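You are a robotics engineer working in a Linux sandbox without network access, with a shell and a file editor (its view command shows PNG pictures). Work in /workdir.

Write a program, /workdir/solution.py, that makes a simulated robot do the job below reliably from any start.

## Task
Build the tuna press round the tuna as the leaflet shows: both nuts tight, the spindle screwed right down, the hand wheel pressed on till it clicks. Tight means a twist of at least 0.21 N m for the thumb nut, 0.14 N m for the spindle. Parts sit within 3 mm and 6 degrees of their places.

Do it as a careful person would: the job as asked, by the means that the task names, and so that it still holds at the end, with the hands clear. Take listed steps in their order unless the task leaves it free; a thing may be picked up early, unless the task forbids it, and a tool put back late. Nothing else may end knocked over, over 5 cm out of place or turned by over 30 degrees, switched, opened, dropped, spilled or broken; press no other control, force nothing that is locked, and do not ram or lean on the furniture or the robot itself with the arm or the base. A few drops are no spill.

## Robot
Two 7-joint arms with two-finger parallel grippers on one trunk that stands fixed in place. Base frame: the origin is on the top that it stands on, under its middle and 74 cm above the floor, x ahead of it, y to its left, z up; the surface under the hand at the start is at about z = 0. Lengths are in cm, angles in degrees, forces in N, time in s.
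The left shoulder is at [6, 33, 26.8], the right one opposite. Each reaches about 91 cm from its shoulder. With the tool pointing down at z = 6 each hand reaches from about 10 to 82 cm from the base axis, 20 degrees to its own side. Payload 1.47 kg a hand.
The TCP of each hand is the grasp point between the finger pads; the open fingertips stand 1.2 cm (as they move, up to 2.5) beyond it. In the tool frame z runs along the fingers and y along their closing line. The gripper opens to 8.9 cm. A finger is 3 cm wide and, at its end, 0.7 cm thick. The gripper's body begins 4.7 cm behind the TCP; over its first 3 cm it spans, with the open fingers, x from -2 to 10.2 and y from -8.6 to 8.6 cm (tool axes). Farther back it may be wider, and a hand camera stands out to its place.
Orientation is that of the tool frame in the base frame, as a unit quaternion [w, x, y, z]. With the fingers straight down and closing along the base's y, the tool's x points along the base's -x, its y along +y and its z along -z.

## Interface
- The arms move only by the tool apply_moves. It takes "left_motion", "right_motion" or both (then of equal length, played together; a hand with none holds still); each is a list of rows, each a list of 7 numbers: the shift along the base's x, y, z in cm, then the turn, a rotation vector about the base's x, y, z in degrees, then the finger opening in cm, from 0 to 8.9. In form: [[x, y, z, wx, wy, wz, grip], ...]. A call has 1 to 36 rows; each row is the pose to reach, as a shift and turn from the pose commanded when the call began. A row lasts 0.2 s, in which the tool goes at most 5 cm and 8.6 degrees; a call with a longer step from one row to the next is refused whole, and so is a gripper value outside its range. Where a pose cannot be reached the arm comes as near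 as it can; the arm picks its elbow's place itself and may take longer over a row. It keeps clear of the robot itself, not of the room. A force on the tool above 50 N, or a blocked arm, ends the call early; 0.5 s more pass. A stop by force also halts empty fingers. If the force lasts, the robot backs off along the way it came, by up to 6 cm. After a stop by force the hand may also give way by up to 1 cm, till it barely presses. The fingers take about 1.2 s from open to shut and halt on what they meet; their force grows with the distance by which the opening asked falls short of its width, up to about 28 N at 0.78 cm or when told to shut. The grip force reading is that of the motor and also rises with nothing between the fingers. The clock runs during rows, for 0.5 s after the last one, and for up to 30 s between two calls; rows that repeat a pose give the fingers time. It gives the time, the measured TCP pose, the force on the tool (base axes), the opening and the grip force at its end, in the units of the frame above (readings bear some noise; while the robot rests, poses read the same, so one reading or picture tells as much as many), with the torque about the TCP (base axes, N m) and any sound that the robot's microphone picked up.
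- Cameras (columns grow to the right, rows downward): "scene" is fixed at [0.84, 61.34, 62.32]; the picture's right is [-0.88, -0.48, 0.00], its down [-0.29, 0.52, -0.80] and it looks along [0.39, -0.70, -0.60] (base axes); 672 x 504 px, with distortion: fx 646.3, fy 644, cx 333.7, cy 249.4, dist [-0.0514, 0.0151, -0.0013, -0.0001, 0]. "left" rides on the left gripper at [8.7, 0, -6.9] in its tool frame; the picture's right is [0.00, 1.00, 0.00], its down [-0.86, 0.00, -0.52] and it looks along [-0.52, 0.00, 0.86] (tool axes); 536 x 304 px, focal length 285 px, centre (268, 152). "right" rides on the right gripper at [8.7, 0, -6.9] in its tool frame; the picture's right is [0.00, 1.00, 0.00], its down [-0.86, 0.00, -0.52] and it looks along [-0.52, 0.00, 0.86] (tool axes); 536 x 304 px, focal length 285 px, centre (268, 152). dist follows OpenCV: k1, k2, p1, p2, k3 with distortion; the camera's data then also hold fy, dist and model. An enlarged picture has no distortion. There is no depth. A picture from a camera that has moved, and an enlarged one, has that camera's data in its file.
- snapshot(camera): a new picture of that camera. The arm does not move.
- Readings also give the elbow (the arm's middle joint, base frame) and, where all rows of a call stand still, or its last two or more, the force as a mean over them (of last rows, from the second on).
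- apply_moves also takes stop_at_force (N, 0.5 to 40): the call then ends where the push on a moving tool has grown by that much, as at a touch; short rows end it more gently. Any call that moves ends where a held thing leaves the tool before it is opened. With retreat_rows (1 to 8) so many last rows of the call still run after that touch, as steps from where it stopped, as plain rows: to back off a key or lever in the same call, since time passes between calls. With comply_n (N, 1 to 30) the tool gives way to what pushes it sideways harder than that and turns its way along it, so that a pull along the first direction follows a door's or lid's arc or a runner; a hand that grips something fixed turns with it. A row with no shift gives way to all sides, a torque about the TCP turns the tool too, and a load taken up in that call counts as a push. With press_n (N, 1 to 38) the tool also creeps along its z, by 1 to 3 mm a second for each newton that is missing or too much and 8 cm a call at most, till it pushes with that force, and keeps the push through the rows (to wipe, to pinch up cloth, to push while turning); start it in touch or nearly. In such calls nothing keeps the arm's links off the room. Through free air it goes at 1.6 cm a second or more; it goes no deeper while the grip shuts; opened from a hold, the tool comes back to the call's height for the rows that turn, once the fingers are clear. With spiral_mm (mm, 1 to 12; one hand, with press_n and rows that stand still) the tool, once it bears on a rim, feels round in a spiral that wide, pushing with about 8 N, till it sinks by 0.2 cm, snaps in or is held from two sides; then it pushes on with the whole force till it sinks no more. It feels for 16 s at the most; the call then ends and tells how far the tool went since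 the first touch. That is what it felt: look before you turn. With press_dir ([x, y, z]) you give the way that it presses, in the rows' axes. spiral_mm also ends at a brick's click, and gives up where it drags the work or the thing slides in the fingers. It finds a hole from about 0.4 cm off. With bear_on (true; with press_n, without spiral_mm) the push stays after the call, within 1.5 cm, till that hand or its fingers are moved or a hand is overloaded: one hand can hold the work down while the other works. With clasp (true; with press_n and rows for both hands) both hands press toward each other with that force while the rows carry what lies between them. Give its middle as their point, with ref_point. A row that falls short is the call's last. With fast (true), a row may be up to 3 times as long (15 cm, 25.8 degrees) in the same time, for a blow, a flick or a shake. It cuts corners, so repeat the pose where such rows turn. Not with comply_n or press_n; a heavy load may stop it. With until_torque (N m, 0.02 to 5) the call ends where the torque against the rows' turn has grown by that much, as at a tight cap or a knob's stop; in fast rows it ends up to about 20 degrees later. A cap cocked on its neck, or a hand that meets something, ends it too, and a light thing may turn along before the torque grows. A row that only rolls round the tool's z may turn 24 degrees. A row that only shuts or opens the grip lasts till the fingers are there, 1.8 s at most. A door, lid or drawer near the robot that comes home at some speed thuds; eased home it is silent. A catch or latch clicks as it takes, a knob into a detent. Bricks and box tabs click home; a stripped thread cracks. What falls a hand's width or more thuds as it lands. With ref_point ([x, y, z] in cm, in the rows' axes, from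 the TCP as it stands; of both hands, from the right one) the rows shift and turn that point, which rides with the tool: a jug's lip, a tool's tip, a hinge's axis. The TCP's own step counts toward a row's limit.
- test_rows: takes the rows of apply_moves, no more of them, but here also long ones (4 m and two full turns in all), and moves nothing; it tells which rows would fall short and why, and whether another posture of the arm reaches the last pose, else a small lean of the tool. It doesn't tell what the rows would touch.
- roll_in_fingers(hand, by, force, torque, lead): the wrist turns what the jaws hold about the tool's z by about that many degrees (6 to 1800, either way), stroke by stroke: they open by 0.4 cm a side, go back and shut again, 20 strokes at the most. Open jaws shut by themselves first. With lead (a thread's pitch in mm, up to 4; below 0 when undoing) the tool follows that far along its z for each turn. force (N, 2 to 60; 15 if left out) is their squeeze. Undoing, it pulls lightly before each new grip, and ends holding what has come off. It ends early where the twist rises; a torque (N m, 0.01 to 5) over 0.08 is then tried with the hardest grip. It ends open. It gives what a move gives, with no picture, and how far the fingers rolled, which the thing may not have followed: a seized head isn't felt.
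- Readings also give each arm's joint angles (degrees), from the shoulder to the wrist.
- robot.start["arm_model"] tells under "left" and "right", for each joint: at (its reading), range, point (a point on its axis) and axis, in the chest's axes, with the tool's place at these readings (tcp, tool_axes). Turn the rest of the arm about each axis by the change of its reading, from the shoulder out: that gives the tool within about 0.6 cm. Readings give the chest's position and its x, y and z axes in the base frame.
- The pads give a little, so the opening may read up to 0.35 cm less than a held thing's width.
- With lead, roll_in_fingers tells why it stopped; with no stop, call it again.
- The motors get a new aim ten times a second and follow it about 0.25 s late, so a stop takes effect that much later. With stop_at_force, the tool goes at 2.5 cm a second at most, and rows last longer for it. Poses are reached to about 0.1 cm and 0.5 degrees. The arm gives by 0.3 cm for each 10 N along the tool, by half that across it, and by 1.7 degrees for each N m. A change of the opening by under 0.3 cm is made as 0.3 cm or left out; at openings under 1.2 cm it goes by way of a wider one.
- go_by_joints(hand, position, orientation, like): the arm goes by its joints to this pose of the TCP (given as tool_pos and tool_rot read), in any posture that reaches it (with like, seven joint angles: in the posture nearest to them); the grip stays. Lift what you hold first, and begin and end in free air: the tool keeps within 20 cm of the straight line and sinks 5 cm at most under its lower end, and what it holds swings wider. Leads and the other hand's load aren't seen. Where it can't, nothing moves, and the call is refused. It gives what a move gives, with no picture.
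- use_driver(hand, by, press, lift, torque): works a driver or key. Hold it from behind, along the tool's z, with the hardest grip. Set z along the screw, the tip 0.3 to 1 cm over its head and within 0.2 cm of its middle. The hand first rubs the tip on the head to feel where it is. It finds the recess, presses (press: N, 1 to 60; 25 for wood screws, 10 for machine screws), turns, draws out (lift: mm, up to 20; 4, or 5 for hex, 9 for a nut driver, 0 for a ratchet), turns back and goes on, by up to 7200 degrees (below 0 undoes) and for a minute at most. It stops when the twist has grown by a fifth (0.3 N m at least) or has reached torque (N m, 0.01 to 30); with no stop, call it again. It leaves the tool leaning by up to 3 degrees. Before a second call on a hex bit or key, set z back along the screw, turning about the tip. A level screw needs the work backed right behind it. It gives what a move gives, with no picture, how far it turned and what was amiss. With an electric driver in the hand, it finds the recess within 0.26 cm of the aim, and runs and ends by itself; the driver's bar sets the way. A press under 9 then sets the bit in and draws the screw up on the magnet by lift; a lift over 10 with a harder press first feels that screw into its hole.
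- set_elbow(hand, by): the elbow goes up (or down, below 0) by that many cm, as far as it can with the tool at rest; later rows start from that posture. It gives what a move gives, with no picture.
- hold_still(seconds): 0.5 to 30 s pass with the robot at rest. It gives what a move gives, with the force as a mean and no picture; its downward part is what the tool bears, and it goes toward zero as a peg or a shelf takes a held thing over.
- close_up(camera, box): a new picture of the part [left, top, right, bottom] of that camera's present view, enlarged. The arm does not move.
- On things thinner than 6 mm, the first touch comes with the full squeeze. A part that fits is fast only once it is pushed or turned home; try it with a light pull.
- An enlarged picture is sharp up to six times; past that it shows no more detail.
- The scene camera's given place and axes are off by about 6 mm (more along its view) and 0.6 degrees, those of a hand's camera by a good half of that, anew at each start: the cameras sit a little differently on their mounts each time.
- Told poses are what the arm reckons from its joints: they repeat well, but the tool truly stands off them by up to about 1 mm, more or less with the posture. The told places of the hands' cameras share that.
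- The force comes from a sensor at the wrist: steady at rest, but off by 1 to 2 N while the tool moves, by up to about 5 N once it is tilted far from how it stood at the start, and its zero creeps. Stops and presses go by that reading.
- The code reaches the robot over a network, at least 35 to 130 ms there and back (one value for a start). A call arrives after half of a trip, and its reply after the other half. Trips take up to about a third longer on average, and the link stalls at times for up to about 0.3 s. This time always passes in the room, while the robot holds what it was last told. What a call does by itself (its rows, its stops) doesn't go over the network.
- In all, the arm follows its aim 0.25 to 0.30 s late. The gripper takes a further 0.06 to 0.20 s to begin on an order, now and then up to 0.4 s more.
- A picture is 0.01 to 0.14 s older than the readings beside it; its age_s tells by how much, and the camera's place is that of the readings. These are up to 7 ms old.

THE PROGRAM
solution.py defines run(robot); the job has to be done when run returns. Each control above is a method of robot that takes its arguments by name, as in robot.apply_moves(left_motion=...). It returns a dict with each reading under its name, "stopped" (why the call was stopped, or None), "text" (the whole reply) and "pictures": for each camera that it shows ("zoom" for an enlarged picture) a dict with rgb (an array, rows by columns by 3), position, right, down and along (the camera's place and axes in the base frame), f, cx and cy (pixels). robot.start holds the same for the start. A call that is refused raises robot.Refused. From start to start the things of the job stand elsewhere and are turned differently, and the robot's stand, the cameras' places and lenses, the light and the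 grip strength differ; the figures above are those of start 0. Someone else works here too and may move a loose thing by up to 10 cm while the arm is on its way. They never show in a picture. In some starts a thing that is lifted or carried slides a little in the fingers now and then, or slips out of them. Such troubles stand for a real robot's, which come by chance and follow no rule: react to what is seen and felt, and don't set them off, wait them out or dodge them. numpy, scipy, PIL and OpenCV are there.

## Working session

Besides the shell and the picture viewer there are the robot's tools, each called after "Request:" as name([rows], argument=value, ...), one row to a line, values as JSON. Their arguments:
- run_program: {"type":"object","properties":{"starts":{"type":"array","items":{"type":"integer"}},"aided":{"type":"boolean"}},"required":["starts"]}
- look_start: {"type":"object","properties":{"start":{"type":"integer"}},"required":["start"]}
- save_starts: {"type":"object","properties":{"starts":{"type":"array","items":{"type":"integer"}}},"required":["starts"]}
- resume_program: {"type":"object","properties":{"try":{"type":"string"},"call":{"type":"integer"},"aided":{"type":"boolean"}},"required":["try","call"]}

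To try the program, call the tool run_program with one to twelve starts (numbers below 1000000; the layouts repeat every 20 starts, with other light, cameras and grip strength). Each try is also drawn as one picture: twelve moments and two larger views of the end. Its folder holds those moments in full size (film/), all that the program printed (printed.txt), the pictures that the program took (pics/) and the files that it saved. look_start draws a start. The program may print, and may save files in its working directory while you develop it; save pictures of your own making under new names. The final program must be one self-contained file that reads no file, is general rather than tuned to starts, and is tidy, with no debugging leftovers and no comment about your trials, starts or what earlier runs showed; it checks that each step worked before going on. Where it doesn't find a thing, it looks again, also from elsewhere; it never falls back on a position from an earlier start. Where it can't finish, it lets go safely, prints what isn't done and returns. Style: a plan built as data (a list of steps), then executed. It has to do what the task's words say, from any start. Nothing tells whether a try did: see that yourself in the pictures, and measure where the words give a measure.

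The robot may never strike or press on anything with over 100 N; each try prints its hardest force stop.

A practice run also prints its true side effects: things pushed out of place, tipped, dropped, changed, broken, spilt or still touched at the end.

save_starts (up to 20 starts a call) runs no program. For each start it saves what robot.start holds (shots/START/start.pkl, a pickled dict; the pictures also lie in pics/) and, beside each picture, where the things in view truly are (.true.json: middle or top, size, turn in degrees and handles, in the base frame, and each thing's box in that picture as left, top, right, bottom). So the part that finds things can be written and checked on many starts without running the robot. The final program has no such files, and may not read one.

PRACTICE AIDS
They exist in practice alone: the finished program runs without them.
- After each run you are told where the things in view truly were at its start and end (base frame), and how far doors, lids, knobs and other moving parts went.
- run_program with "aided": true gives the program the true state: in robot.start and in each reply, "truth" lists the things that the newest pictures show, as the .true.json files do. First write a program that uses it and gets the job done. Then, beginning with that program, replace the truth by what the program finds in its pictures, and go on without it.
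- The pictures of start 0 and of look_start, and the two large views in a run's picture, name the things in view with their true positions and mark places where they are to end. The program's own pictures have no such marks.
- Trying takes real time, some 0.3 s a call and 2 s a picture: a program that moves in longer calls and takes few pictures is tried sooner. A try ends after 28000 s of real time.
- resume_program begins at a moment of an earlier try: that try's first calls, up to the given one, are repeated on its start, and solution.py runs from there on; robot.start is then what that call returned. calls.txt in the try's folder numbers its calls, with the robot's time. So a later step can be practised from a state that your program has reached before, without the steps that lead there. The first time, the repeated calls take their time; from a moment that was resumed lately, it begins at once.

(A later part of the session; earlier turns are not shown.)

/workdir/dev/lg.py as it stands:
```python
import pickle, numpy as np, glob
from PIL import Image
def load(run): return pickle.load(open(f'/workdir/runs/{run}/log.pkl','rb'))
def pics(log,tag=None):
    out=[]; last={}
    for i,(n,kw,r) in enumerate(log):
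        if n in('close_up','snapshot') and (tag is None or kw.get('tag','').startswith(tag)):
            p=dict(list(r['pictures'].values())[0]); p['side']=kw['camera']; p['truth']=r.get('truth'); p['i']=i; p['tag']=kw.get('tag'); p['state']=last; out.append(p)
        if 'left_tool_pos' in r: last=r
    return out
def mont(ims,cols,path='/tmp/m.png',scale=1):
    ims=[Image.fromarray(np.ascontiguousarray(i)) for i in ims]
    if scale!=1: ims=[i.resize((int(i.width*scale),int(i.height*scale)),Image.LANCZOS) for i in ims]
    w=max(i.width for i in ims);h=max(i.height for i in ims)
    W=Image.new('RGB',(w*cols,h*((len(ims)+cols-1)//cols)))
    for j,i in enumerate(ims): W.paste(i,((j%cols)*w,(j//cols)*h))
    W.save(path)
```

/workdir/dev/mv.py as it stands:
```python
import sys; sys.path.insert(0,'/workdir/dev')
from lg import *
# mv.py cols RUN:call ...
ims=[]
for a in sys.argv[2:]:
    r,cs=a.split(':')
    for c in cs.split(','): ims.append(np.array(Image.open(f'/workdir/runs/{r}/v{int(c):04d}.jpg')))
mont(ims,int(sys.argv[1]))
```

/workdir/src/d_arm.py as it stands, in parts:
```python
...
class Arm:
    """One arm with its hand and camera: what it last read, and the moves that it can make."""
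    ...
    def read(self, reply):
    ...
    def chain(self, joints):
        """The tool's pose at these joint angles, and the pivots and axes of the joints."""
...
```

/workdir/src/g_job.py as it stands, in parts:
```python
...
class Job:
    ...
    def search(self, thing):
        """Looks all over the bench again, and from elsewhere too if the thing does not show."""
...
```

```bash
cd /workdir/runs; grep -v "still there" 018_start4/dbg.txt | awk '/hardest/{c++; if(c>2) next} {print}' | sed -n '/fetch spindle/,$p' | cut -c1-190 | head -40; grep -n -m3 -B2 -A2 "leant\|hardest" 018_start4/dbg.txt | cut -c1-200 | head
```

```text
 327 fetch spindle left tilt 0.00 width 2.94 yaw -120.00 to [14.03 13.97 1.20]
 332 look spindle 0.51 [26.39 -15.07 2.67] 90.00 52.00
 336 gripped 3.00 [-0.60 0.40 -0.10] [-0.01 0.04 -0.02]
 343   over [0.03 -0.01 1.03] [0.21 -0.14 -0.10]
 344   lower [0.07 -0.03 0.04] [-0.20 0.20 1.50] stopped in row 10 (lef
 346 fetch spindle left tilt 50 width 3.00 yaw -120.10 to [9.00 -17.00 1.20]
 352 look spindle 0.30 [39.82 15.13 2.71] 89.74 59.90
 352 TROUBLE the spindle is not where it was
 377 spot spindle 0.28 [43.49 58.73 2.40] 0.00
 377 fetch spindle left tilt 0 width 3.00 yaw 112.64 to [0.04 0.10 14.75]
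 383 look spindle 0.06 [42.89 57.53 2.40] 0.00 90.14
 383 TROUBLE the spindle is not where it was
 408 spot spindle 0.27 [44.74 57.73 2.40] 0.00
 408 fetch spindle left tilt 0 width 3.00 yaw 112.64 to [0.04 0.10 14.75]
 414 look spindle 0.05 [44.14 56.53 2.40] 0.00 90.14
 414 TROUBLE the spindle is not where it was
 439 spot spindle 0.24 [46.74 -6.02 1.47] 90.00
 443 TROUBLE the left hand finds no free way
 465 spot spindle 0.47 [20.74 -7.27 5.67] 90.00
 465 fetch spindle right tilt 42 width 3.00 yaw 100.00 to [9.00 -17.00 1.20]
 468   !! apply_moves ['the right forearm leant on something, up to 151 N', 'hardest press of base, trunk or arm so far: 148 N', 'stopped in row 1 (right hand): the arm was blocked (forearm 
 468 TROUBLE the right hand was stopped: stopped in row 1 (right hand): the arm was blocked (forearm on something outside); the commanded pose is now the measured one
 469   !! apply_moves ['hardest press of base, trunk or arm so far: 148 N']
 493 spot spindle 0.44 [20.74 -7.02 5.67] 90.00
 493 fetch spindle left tilt -35 width 3.00 yaw -80.00 to [9.00 -17.00 1.20]
 499 look spindle 0.21 [20.74 -6.82 5.67] 90.00 -88.00
 499 TROUBLE the spindle is not where it was
 523 spot spindle 0.43 [20.74 -1.27 5.67] 90.00
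 523 fetch spindle left tilt 0.00 width 4.80 yaw -170.00 to [14.03 13.97 1.20]
 529 look spindle 0.15 [19.54 -0.37 5.67] 90.00 -72.00
 529 TROUBLE the spindle is not where it was
136- 465 spot spindle 0.47 [20.74 -7.27 5.67] 90.00
137- 465 fetch spindle right tilt 42 width 3.00 yaw 100.00 to [9.00 -17.00 1.20]
138: 468   !! apply_moves ['the right forearm leant on something, up to 151 N', 'hardest press of base, trunk or arm so far: 148 N', 'stopped in row 1 (right hand): the arm was blocked (forearm on som
139- 468 TROUBLE the right hand was stopped: stopped in row 1 (right hand): the arm was blocked (forearm on something outside); the commanded pose is now the measured one
140: 469   !! apply_moves ['hardest press of base, trunk or arm so far: 148 N']
141: 470   !! apply_moves ['hardest press of base, trunk or arm so far: 148 N']
142- 471   !! go_by_joints ['hardest press of base, trunk or arm so far: 148 N']
143- 472   !! go_by_joints ['hardest press of base, trunk or arm so far: 148 N']
```

View /workdir/runs/018_start4/film.png

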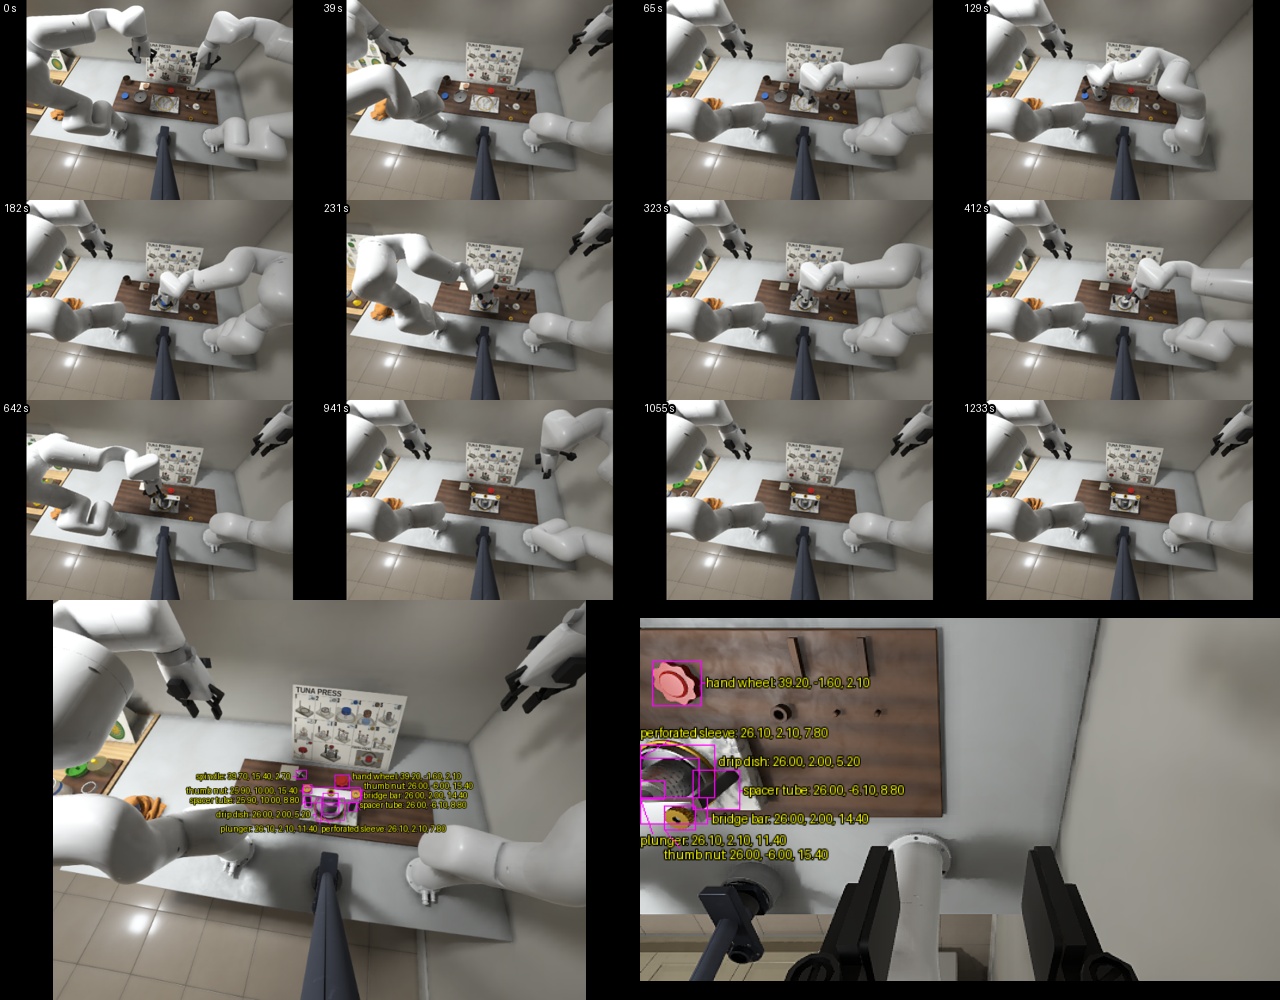

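```bash
cd /workdir/dev; python3 - <<'E'
from lib import *
l=load('018_start4')
class Rb: start=l[0][2]
arm=Arm(Rb,'right')
for i in range(463,472):
    n,kw,r=l[i]
    if 'right_tool_pos' not in r: continue
    m=kw.get('right_motion')
    arm.read(r)
    print(i,n,r['right_tool_pos'],'J',r['right_joint angles'],'elbow',r['right_elbow'],'like',np.round(kw.get('like',0)),(len(m),np.round(m[-1],1)) if m else '', 'pivots3,5',arm.chain(arm.joints)[1][[3,5]].ravel().round())
print(l[468][2]['text'][-700:])
print(arm.limits.T)
print(arm.pivots,arm.zero)
E
```

```text
463 go_by_joints [34.09, -28.21, 34.44] J [28.1, -32.2, -1.5, 127.9, -19.3, 93.9, 117.2] elbow [-3.79, -38.41, 54.4] like [ 26. -32.   0. 128. -19.  94. 116.]  pivots3,5 [ -4. -38.  54.  27. -23.  59.]
464 hold_still [34.09, -28.22, 34.44] J [28.1, -32.2, -1.5, 127.9, -19.3, 93.9, 117.2] elbow [-3.79, -38.41, 54.4] like 0  pivots3,5 [ -4. -38.  54.  27. -23.  59.]
466 apply_moves [34.11, -28.35, 34.43] J [28.1, -32.3, -1.6, 127.9, -19.4, 93.9, 117.1] elbow [-3.79, -38.41, 54.4] like 0 (1, array([0. , 0. , 0. , 0. , 0. , 0. , 4.6])) pivots3,5 [ -4. -38.  54.  27. -23.  59.]
467 go_by_joints [21.82, -13.5, 20.16] J [17.0, -61.0, -1.3, 173.8, 44.2, 68.7, -101.0] elbow [-15.99, -39.91, 45.61] like [  16.  -61.    0.  174.   45.   70. -102.]  pivots3,5 [-16. -40.  46.  17. -30.  39.]
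468 apply_moves [22.15, -13.8, 20.03] J [30.9, -62.8, -15.4, 175.0, 31.2, 60.5, -90.9] elbow [-13.7, -46.39, 44.69] like 0 (3, array([ 0. ,  0. , -7.3,  0. ,  0. ,  0. ,  4.6])) pivots3,5 [-14. -46.  45.  17. -31.  39.]
469 apply_moves [22.14, -13.81, 20.02] J [30.9, -62.8, -15.4, 175.0, 31.1, 60.5, -90.8] elbow [-13.6, -46.4, 44.7] like 0 (1, array([0. , 0. , 0. , 0. , 0. , 0. , 4.6])) pivots3,5 [-14. -46.  45.  17. -31.  39.]
470 apply_moves [22.55, -16.41, 23.05] J [26.3, -65.4, -18.7, 170.3, 26.0, 69.7, -90.1] elbow [-15.31, -45.4, 43.5] like 0 (5, array([ 0.5, -2.6,  3. ,  0. ,  0. ,  0. ,  4.6])) pivots3,5 [-15. -45.  44.  18. -34.  42.]
471 go_by_joints [41.08, -41.04, 43.99] J [-11.2, -18.7, -1.4, 100.7, -0.2, 98.1, -12.6] elbow [1.61, -32.3, 56.23] like [-13. -19.   0. 101.   0.  98. -13.]  pivots3,5 [  2. -32.  56.  34. -39.  69.]
ght_tool_rot: [-0.273, 0.605, 0.712, 0.228]
right_ft_force: [-1.1, 0.3, 0.9]
right_wrist_torque: [-0.1, -0.13, -0.12]
right_opening: 4.56
right_finger_force: 0.2
right_joint angles: [30.9, -62.8, -15.4, 175.0, 31.2, 60.5, -90.9]
right_elbow: [-13.7, -46.39, 44.69]
right joints allow a turn about the tool's z of: [240.0, -150.0]
the right forearm leant on something, up to 151 N
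chest position: [-0.0, -0.01, 26.81]
chest axes: [[1.0, 0.0, 0.0], [0.0, 1.0, 0.0], [0.0, 0.0, 1.0]]
head pan, tilt: [7.9, 62.1]
hardest press of base, trunk or arm so far: 148 N
stops so far: 1
stopped in row 1 (right hand): the arm was blocked (forearm on something outside); the commanded pose is now the measured one
[[-175. -116. -175.   -3. -175.  -95. -175.]
 [ 175.  118.  175.  181.  175.  178.  175.]]
[[  6.01 -33.01  26.81]
 [  6.01 -33.01  26.81]
 [  4.26 -45.73  53.15]
 [  8.64 -43.26  54.63]
 [ 37.   -22.59  53.4 ]
 [ 37.   -22.59  53.4 ]
 [ 42.77 -17.65  43.69]] [  82.11  -26.    -49.77  122.37  -20.18   76.07 -139.63]
```

```bash
cd /workdir/dev; cat > t22.py <<'E'
from lib import *
import sys,glob,os
for d in sorted(glob.glob('/workdir/runs/'+sys.argv[1]+'*')):
    run=os.path.basename(d); l=load(run)
    cy=float(re.search(r'calib left \[.*?\] \[(.*?)\]',open(d+'/dbg.txt').read())[1].split()[1]) if (re:=__import__('re')) else 0
    R=[(i,r) for i,(n,k,r) in enumerate(l) if 'right_elbow' in r and i>1]
    m=min(R,key=lambda x:x[1]['right_elbow'][1])
    out=f"{run} wall {cy-61:.0f} min elbow gap {m[1]['right_elbow'][1]-cy+61:.1f}@{m[0]} J{np.round(m[1]['right_joint angles'][:4])}"
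    for sd in('right','left'):
        J=np.array([r[sd+'_joint angles'] for i,r in R if i>6]); k=np.argmax(abs(J[:,2]))
        out+=f" | {sd[0]} maxJ4 {J[:,3].max():.0f} maxJ3 {J[k,2]:.0f}(J4 {J[k,3]:.0f})"
    print(out)
E
python3 t22.py 018; python3 t22.py 017; cd ../runs; for s in 2 3 4 6 9; do grep -E "look spindle|spot spindle" 018_start$s/dbg.txt | head -5 | cut -c1-100; done;  grep -B1 "not where" 018_start[236]/dbg.txt | grep look | grep -v spindle
```

```text
018_start0 wall -69 min elbow gap 28.9@233 J[ 35. -35.  -0. 140.] | r maxJ4 161 maxJ3 34(J4 144) | l maxJ4 165 maxJ3 40(J4 96)
018_start14 wall -59 min elbow gap 18.9@255 J[ 53. -28.   1. 135.] | r maxJ4 174 maxJ3 28(J4 121) | l maxJ4 148 maxJ3 6(J4 146)
018_start2 wall -64 min elbow gap 25.0@265 J[ 41. -28.   0. 136.] | r maxJ4 165 maxJ3 27(J4 126) | l maxJ4 167 maxJ3 48(J4 108)
018_start3 wall -64 min elbow gap 21.3@265 J[ 48. -36.   0. 142.] | r maxJ4 174 maxJ3 8(J4 103) | l maxJ4 166 maxJ3 37(J4 113)
018_start4 wall -59 min elbow gap 12.6@469 J[ 31. -63. -15. 175.] | r maxJ4 175 maxJ3 -19(J4 170) | l maxJ4 152 maxJ3 -32(J4 152)
018_start6 wall -64 min elbow gap 21.4@237 J[ 48. -36.   0. 141.] | r maxJ4 175 maxJ3 34(J4 130) | l maxJ4 160 maxJ3 8(J4 115)
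018_start7 wall -69 min elbow gap 28.9@233 J[ 35. -35.  -0. 140.] | r maxJ4 174 maxJ3 35(J4 143) | l maxJ4 129 maxJ3 41(J4 96)
018_start9 wall -69 min elbow gap 29.0@248 J[ 34. -35.  -0. 140.] | r maxJ4 176 maxJ3 33(J4 152) | l maxJ4 158 maxJ3 8(J4 122)
017_start0 wall -69 min elbow gap 28.8@232 J[ 35. -35.  -0. 141.] | r maxJ4 162 maxJ3 33(J4 135) | l maxJ4 164 maxJ3 40(J4 96)
017_start1 wall -69 min elbow gap 28.7@60 J[ 37. -33.  -2. 148.] | r maxJ4 173 maxJ3 35(J4 152) | l maxJ4 160 maxJ3 20(J4 132)
017_start14 wall -59 min elbow gap 19.4@60 J[ 54. -26.  -1. 143.] | r maxJ4 143 maxJ3 11(J4 117) | l maxJ4 148 maxJ3 6(J4 124)
017_start2 wall -64 min elbow gap 25.0@234 J[ 41. -28.   0. 137.] | r maxJ4 164 maxJ3 33(J4 97) | l maxJ4 167 maxJ3 11(J4 128)
017_start5 wall -59 min elbow gap 18.8@268 J[ 53. -28.   1. 136.] | r maxJ4 174 maxJ3 50(J4 134) | l maxJ4 151 maxJ3 28(J4 128)
017_start8 wall -69 min elbow gap 28.9@231 J[ 34. -35.  -0. 142.] | r maxJ4 164 maxJ3 35(J4 145) | l maxJ4 142 maxJ3 -13(J4 120)
  71 spot spindle 0.64 [38.53 -17.00 2.67] 90.00
 362 look spindle 0.25 [39.03 -16.90 2.67] 90.00 -16.00
 388 spot spindle 0.54 [38.53 -17.25 2.67] 90.00
 393 look spindle 0.26 [38.83 -17.25 2.67] 90.00 -28.00
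 419 spot spindle 0.50 [39.03 -17.50 2.67] 90.00
  71 spot spindle 0.71 [36.28 -16.43 2.67] 90.00
 387 look spindle 0.34 [36.98 -15.73 2.67] 90.00 -140.00
 394 look spindle 0.34 [35.98 -16.63 2.67] 90.00 44.00
 401 look spindle 0.27 [35.18 -16.03 2.67] 90.00 60.00
 427 spot spindle 0.57 [36.28 -16.43 2.67] 90.00
  71 spot spindle 0.58 [26.49 -15.27 2.67] 90.00
 332 look spindle 0.51 [26.39 -15.07 2.67] 90.00 52.00
 352 look spindle 0.30 [39.82 15.13 2.71] 89.74 59.90
 377 spot spindle 0.28 [43.49 58.73 2.40] 0.00
 383 look spindle 0.06 [42.89 57.53 2.40] 0.00 90.14
  71 spot spindle 0.78 [36.57 -23.23 2.67] 90.00
 385 look spindle 0.42 [36.47 -23.03 2.67] 90.00 -160.00
 406 look spindle 0.30 [41.09 -12.19 2.67] 89.91 -164.19
 431 spot spindle 0.64 [40.57 -12.73 2.67] 90.00
 437 look spindle 0.31 [41.17 -12.23 2.67] 90.00 -164.00
  71 spot spindle 0.58 [40.51 -22.23 2.67] 90.00
 402 look spindle 0.31 [40.21 -22.43 2.67] 90.00 136.00
 422 look spindle 0.32 [44.34 -5.94 2.64] 89.88 -36.24
 428 look spindle 0.27 [45.54 -6.24 2.64] 89.88 139.76
 454 spot spindle 0.58 [45.76 -6.23 2.67] 90.00
018_start2/dbg.txt- 125 look tuna 0.09 [46.38 18.60 2.70] 0.00 90.02
018_start3/dbg.txt- 101 look drain block 0.14 [33.88 28.92 2.25] 0.00 90.13
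018_start6/dbg.txt- 276 look thumb nut 0.03 [23.87 -27.28 1.95] 0.00 90.06
```

```bash
cd /workdir/runs; python3 /workdir/dev/mv.py 3 018_start2:362,393 018_start3:387,394,401 018_start4:352 018_start6:406 018_start9:422,428 018_start2:125 018_start3:101 018_start6:276
```

```text
(no output)
```

View /tmp/m.png

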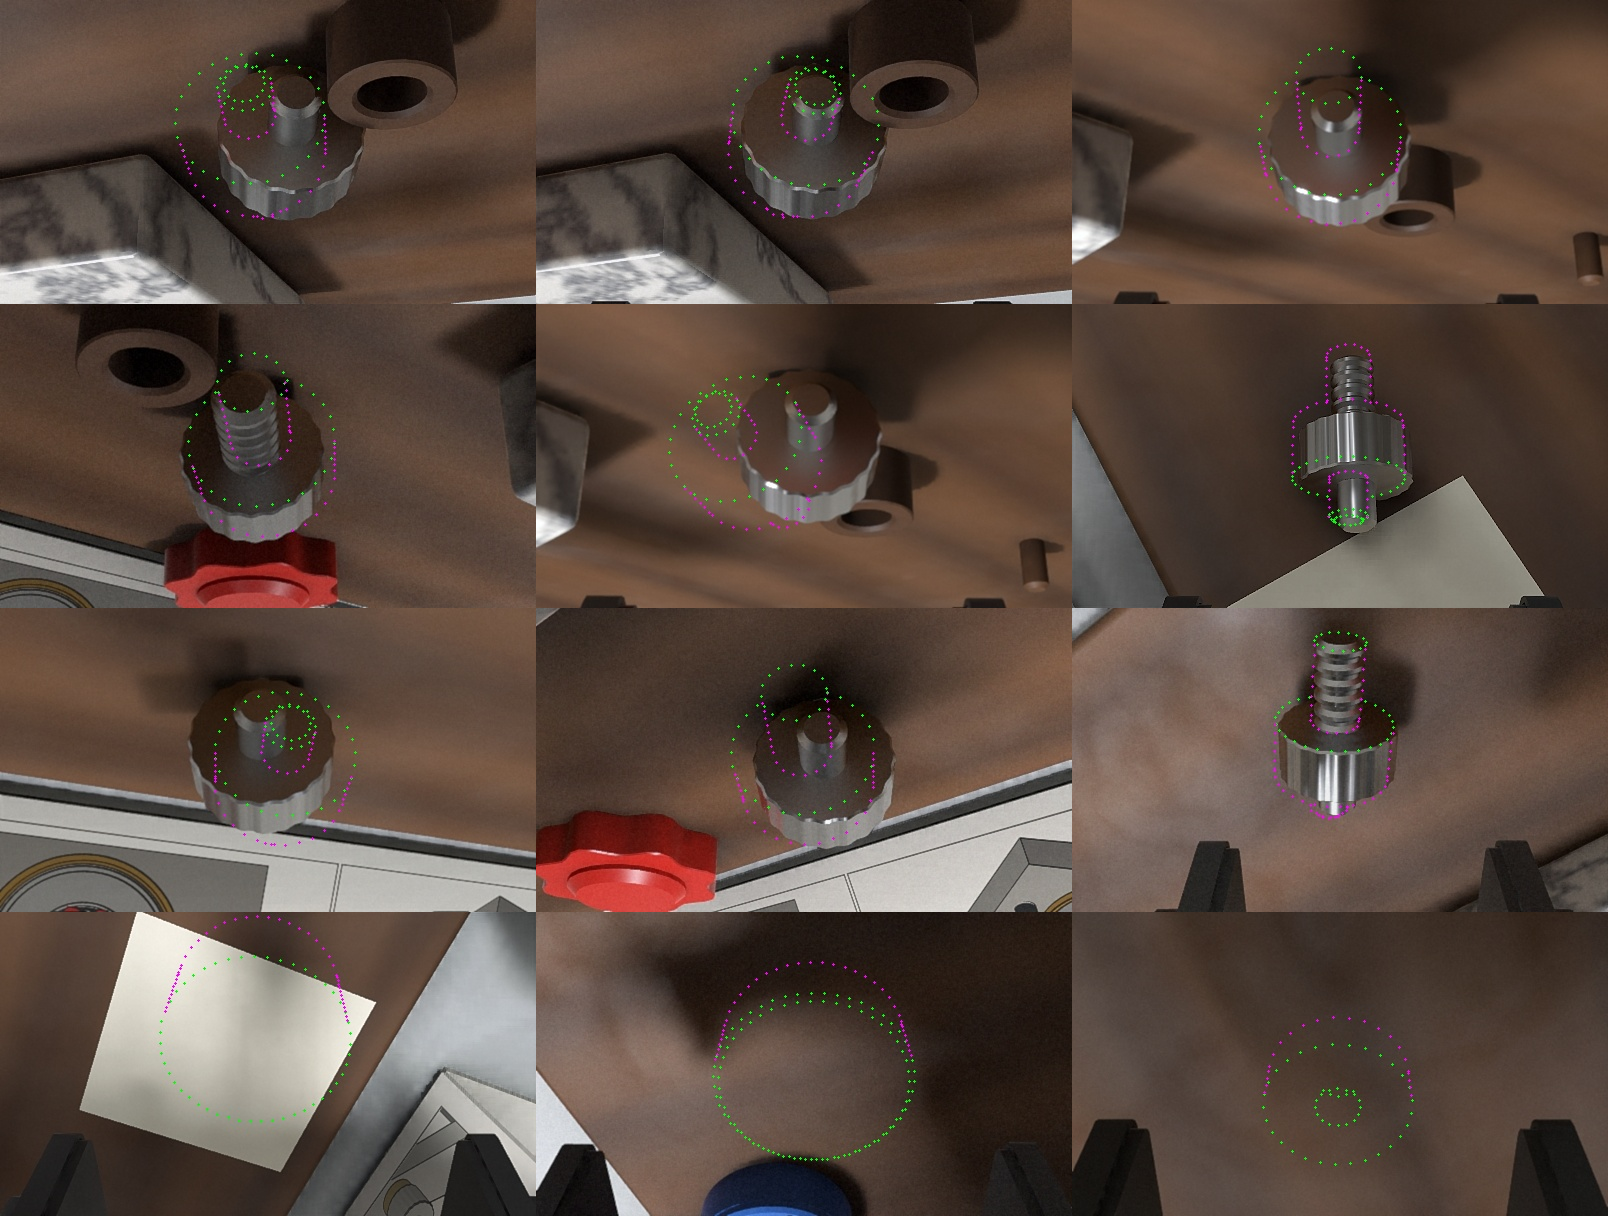

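```bash
cd /workdir; ls; ls dev src runs; wc -l src/*; cat src/a_geom.py src/b_parts.py
```

```text
__pycache__
dev
pics
runs
shots
solution.py
src
start0
dev:
base.py
bear.pkl
build.sh
cache.py
e1.py
e10.py
e2.py
e3.py
e4.py
e5.py
e6.py
e7.py
e8.py
e9.py
g_job_old.txt
lg.py
lib.py
logger.py
mont.py
mounts.pkl
mv.py
prof.py
sub.py
survey.pkl
t1.py
t10.py
t11.py
t12.py
t13.py
t14.py
t15.py
t16.py
t17.py
t18.py
t19.py
t2.py
t20.py
t21.py
t22.py
t3.py
t4.py
t5.py
t6.py
t6p.py
t7.py
t8.py
t9.py
v0.py

runs:
002_start19
003_start14
004_start1
005_start1
006_start5
007_start5
008_start5
009_start5
010_start5
011_start5
012_start0
012_start1
012_start2
012_start3
012_start4
012_start5
012_start6
012_start7
012_start8
012_start9
013_start10
013_start11
013_start12
013_start13
013_start14
013_start15
013_start16
013_start17
013_start18
013_start19
014_start14
015_start0
015_start1
015_start5
015_start8
016_start0
016_start1
017_start0
017_start1
017_start14
017_start2
017_start5
017_start8
018_start0
018_start14
018_start2
018_start3
018_start4
018_start6
018_start7
018_start9

src:
a_geom.py
b_parts.py
c_vision.py
d_arm.py
e_bench.py
f_grips.py
g_job.py
  206 src/a_geom.py
   70 src/b_parts.py
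  228 src/c_vision.py
  190 src/d_arm.py
  143 src/e_bench.py
  164 src/f_grips.py
  509 src/g_job.py
 1510 total
"""Builds the tuna press round the tuna, in the order of the leaflet.

Lengths are in cm, angles in degrees, forces in N. Parts are found in the pictures of the hand
cameras by matching the outlines of simple solid models; the same models keep the hands clear.
"""
from dataclasses import dataclass, field, replace
from functools import cached_property, lru_cache
from itertools import product

import cv2
import numpy as np
from scipy.optimize import least_squares
from scipy.spatial.transform import Rotation

UP = np.array([0.0, 0.0, 1.0])


class Trouble(Exception):
    """A step did not work out as it should."""


class Hopeless(Trouble):
    """Trying again would not help."""


# ---------------------------------------------------------------------------- geometry

def unit(v):
    v = np.asarray(v, float)
    return v / np.maximum(np.linalg.norm(v, axis=-1, keepdims=True), 1e-9)


def heading(yaw):
    return np.array([np.cos(np.radians(yaw)), np.sin(np.radians(yaw)), 0.0])


def bearing(v):
    return np.degrees(np.arctan2(v[1], v[0]))


def wrap(angle):
    return (angle + 180.0) % 360.0 - 180.0


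def turn(rotvec):
    return Rotation.from_rotvec(np.asarray(rotvec, float), degrees=True).as_matrix()


def rotvec(matrix):
    return Rotation.from_matrix(matrix).as_rotvec(degrees=True)


def angle_between(a, b):
    return np.degrees(np.arccos(np.clip(unit(a) @ unit(b), -1.0, 1.0)))


def swing(a, b):
    """The smallest rotation that takes direction a to direction b."""
    return turn(unit(np.cross(a, b)) * angle_between(a, b))


def pointing_down(yaw, tilt=0.0):
    """Tool axes with the camera's side toward yaw; a positive tilt lifts that side."""
    x = heading(yaw)
    return np.column_stack([x, np.cross(-UP, x), -UP]) @ turn([0.0, tilt, 0.0])


@dataclass(frozen=True)
class Pose:
    pos: np.ndarray
    rot: np.ndarray = field(default_factory=lambda: np.eye(3))

    def to_world(self, points):
        return np.asarray(points, float) @ self.rot.T + self.pos

    def to_local(self, points):
        return (np.asarray(points, float) - self.pos) @ self.rot

    def __matmul__(self, other):
        return Pose(self.to_world(other.pos), self.rot @ other.rot)

    def inverse(self):
        return Pose(-self.pos @ self.rot, self.rot.T)

    def shifted(self, by):
        return Pose(self.pos + by, self.rot)

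    @property
    def axis(self):
        return self.rot[:, 2]

    @property
    def yaw(self):
        return bearing(self.rot[:, 0])

    @property
    def lean(self):
        return angle_between(self.axis, UP)


def at(x, y, z, yaw=0.0):
    return Pose(np.array([x, y, z], float), turn(yaw * UP))


@dataclass(frozen=True)
class Tube:
    """A cylinder along z. It may have a bore, chamfers at its top and a wavy outside."""
    outer: float
    z0: float
    z1: float
    inner: float = 0.0
    bevel: float = 0.0
    flare: float = 0.0
    x: float = 0.0
    y: float = 0.0
    lobes: int = 0
    wave: float = 0.0
    weight: float = 1.0

    def distance(self, p):
        r, z = np.hypot(p[..., 0] - self.x, p[..., 1] - self.y), p[..., 2]
        across = r - self.outer + 2 * self.wave + np.maximum(z - self.z1 + self.bevel, 0) * (self.bevel > 0) * (z < self.z1)
        if self.inner:
            across = np.maximum(across, self.inner - r + np.clip(z - self.z1 + self.flare, 0, self.flare))
        along = np.maximum(self.z0 - z, z - self.z1)
        outside = np.hypot(np.maximum(across, 0), np.maximum(along, 0))
        return outside + np.minimum(np.maximum(across, along), 0)

    def rim(self, radius, z, wave=0.0):
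        a = np.linspace(0, 2 * np.pi, int(np.clip(20 * radius, 16, 72)), endpoint=False)
        out = np.column_stack([np.cos(a), np.sin(a), 0 * a])
        r = radius - wave + wave * np.cos(self.lobes * a)
        slope = -wave * self.lobes * np.sin(self.lobes * a)
        tangent = unit(r[:, None] * np.column_stack([-out[:, 1], out[:, 0], 0 * a]) + slope[:, None] * out)
        return r[:, None] * out + [self.x, self.y, z], tangent

    def edges(self, eye):
        """Points, tangents and weight of each edge that may show from eye."""
        rims = {(self.outer, self.z0, self.wave), (self.outer, self.z1 - self.bevel, self.wave),
                (self.outer - self.bevel, self.z1, self.wave)}
        if self.inner:
            rims |= {(self.inner, self.z0, 0), (self.inner, self.z1 - self.flare, 0), (self.inner + self.flare, self.z1, 0)}
        middle = (self.z0 + self.z1) / 2
        for radius, z, wave in sorted(rims):
            near = (z > self.z0) == (eye[2] > middle)
            yield *self.rim(radius, z, wave), self.weight * (1.0 if near else 0.3)
        toward = eye[:2] - [self.x, self.y]
        if np.hypot(*toward) > 1.5 * self.outer and not self.lobes:
            z = spread(self.z0, self.z1, max(0.25, (self.z1 - self.z0) / 20))
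            for side in (-1, 1):
                a = bearing(toward) + side * np.degrees(np.arccos(self.outer / np.hypot(*toward)))
                foot = self.outer * heading(a) + [self.x, self.y, 0]
                yield foot + z[:, None] * UP, np.tile(UP, (len(z), 1)), self.weight * 0.5

    def skin(self, step):
        """Points on the surface, about step apart."""
        rings = [(r, z) for z in (self.z0, self.z1) for r in spread(self.inner, self.outer - self.wave, step)]
        rings += [(self.outer - self.wave, z) for z in spread(self.z0, self.z1, step)]
        angles = [np.linspace(0, 2 * np.pi, int(6 + 6 * r / step), endpoint=False) for r, _ in rings]
        return np.vstack([np.column_stack([self.x + r * np.cos(a), self.y + r * np.sin(a), z + 0 * a])
                          for (r, z), a in zip(rings, angles)])


@dataclass(frozen=True)
class Box:
    low: tuple
    high: tuple
    weight: float = 1.0

    def distance(self, p):
        x, y, z = (np.maximum(self.low[k] - p[..., k], p[..., k] - self.high[k]) for k in range(3))
        outside = np.sqrt(np.maximum(x, 0) ** 2 + np.maximum(y, 0) ** 2 + np.maximum(z, 0) ** 2)
        return outside + np.minimum(np.maximum(np.maximum(x, y), z), 0)

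    def edges(self, eye):
        (x0, y0, z0), (x1, y1, z1) = self.low, self.high
        for z in (z0, z1):
            near = (2 * z - z0 - z1) * (2 * eye[2] - z0 - z1) > 0
            corners = np.array([[x0, y0, z], [x1, y0, z], [x1, y1, z], [x0, y1, z]])
            for a, b in zip(corners, np.roll(corners, 1, axis=0)):
                s = spread(0, 1, 0.6 / np.linalg.norm(b - a))[:, None]
                yield a + s * (b - a), unit(b - a) + 0 * s, self.weight * (1.0 if near else 0.3)

    def skin(self, step):
        faces = []
        for k in range(3):
            ticks = [spread(a, b, step) for a, b in zip(self.low, self.high)]
            ticks[k] = [self.low[k], self.high[k]]
            faces.append(np.stack(np.meshgrid(*ticks), -1).reshape(-1, 3))
        return np.vstack(faces)


def spread(a, b, step):
    """The middles of equal pieces of a..b that are about step long."""
    n = max(1, round((b - a) / step))
    return a + (b - a) * (np.arange(n) + 0.5) / n


def distance(solids, points):
    return np.min([solid.distance(points) for solid in solids], axis=0)


def in_sight(solids, points, eye, reach):
    """Which of the points the solids do not hide from eye, within reach of them."""
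    rays = points[:, None] + np.arange(0.1, reach, 0.2)[:, None] * unit(eye - points)[:, None]
    return distance(solids, rays).min(1) > -0.015


# ---------------------------------------------------------------------------- the parts

@dataclass(frozen=True)
class Part:
    """A kind of part. Its frame has its origin under its foot and z along its axis."""
    name: str
    solids: tuple
    paint: str
    width: float = 0.0      # between the fingers
    tips: float = 0.0       # height of the fingertips when it is taken from above
    waist: float = 0.0      # height at which it is taken from the side
    squeeze: float = 1.2    # by how much the opening asked falls short of the width
    clear: float = 0.3      # the least score that counts as seeing it
    repeat: float = 0.0     # the turn after which it looks the same again; 0 if it is round

    @cached_property
    def height(self):
        return max(s.z1 if isinstance(s, Tube) else s.high[2] for s in self.solids)

    @cached_property
    def radius(self):
        return max(s.outer if isinstance(s, Tube) else s.high[1] for s in self.solids)

    @cached_property
    def middle(self):
        return self.height / 2 * UP

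    @cached_property
    def skin(self):
        return np.vstack([s.skin(np.clip(self.radius / 3, 0.3, 1.2)) for s in self.solids])

    @cached_property
    def span(self):
        return np.linalg.norm(np.ptp(self.skin, axis=0))


DISH = Part("drip dish", (Tube(5.15, 0.3, 1.78, inner=4.9), Tube(4.9, 0, 0.4, weight=0.2), Tube(0.78, 0.4, 2.0, bevel=0.1)),
            "metal", width=1.6, tips=0.7)
BLOCK = Part("drain block", (Tube(2.63, 0, 2.1, bevel=0.15),), "blue", width=5.3, tips=0.7, waist=1.05)
TUNA = Part("tuna", (Tube(2.45, 0, 3.0),), "flesh", width=5.0, tips=0.6, waist=1.5, squeeze=0.7, clear=0.2)
SLEEVE = Part("sleeve", (Tube(3.05, 0, 6.35, inner=2.75),), "metal", width=6.1, tips=3.4, waist=3.8)
PLUNGER = Part("plunger", (Tube(2.63, 0, 0.75), Tube(0.9, 0.75, 3.4)), "white", width=1.8, tips=1.8, waist=2.3)
SPACER = Part("spacer", (Tube(1.0, 0, 9.3, inner=0.47, flare=0.18),), "black", width=2.0, tips=6.5, waist=6.5)
BUSHES = tuple(Tube(0.85, 1.2, 1.22, inner=0.45, x=x, weight=2) for x in (-8, 8))
BRIDGE = Part("bridge", (Box((-9.5, -1.6, 0), (9.5, 1.6, 1.2)), Tube(1.3, 1.2, 1.8, inner=0.63, flare=0.17), *BUSHES),
              "metal", width=3.2, tips=0.2, repeat=180)
NUT = Part("thumb nut", (Tube(1.46, 0.5, 1.5, inner=0.45), Tube(0.9, 0, 0.5, inner=0.45)), "brass", width=3.0, tips=0.5, waist=1.0)
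SPINDLE = Part("spindle", (Tube(0.6, 0, 2.1), Tube(1.47, 2.1, 3.65), Tube(0.5, 3.65, 4.8, bevel=0.12)),
               "metal", width=3.0, tips=2.4, waist=2.9)
WHEEL = Part("hand wheel", (Tube(2.85, 0, 1.3, lobes=8, wave=0.21), Tube(1.8, 1.3, 1.7, bevel=0.3, weight=0.4)),
             "red", width=5.7, tips=0.3, waist=0.9, repeat=45)

# The fixed things, in the frame of the press: its origin is on the table under the middle of the
# ring, x points away from the robot and the rods stand on y.
BOARD_TOP, PLINTH_TOP, ROD_TOP, ROD_OFFSET = 1.2, 4.2, 15.8, 8.0
TABLE = Box((-100, -100, -5), (100, 100, 0))
BOARD = Box((-10, -40, 0), (20, 40, BOARD_TOP))
PLINTH = Box((-6.49, -10.47, BOARD_TOP), (6.49, 10.47, PLINTH_TOP - 0.14), weight=0.5)
RING = Part("brass ring", (Tube(5.88, 0, 0.55, inner=5.32, flare=0.2),), "brass")
RODS = tuple(Tube(0.39, PLINTH_TOP, ROD_TOP, bevel=0.09, y=y, weight=0.5) for y in (-ROD_OFFSET, ROD_OFFSET))
PRESS = Part("press", (replace(RING.solids[0], z0=PLINTH_TOP, z1=PLINTH_TOP + RING.height), PLINTH, *RODS), "metal")
CUP = Tube(1.2, BOARD_TOP, 2.8, inner=0.7, x=9, y=-17)
PINS = tuple(Tube(0.35, BOARD_TOP, 2.4, x=9, y=y) for y in (-25, -31))
BRIDGE_REST_TOP = 2.4
BRIDGE_RESTS = tuple(Box((14, y - 0.6, BOARD_TOP), (19, y + 0.6, BRIDGE_REST_TOP)) for y in (-30, -21))
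WALLS = (Box((-100, -70, 0), (100, -60, 150)), Box((42, -100, 0), (50, 100, 150)))
LEAFLET = Part("leaflet", (Box((0, -21, -0.4), (29.7, 21, 0)),), "any")
LEAFLET_STAND = Pose(np.array([22.4, 0.0, 0.3]), turn([0, -63, 0]))
```

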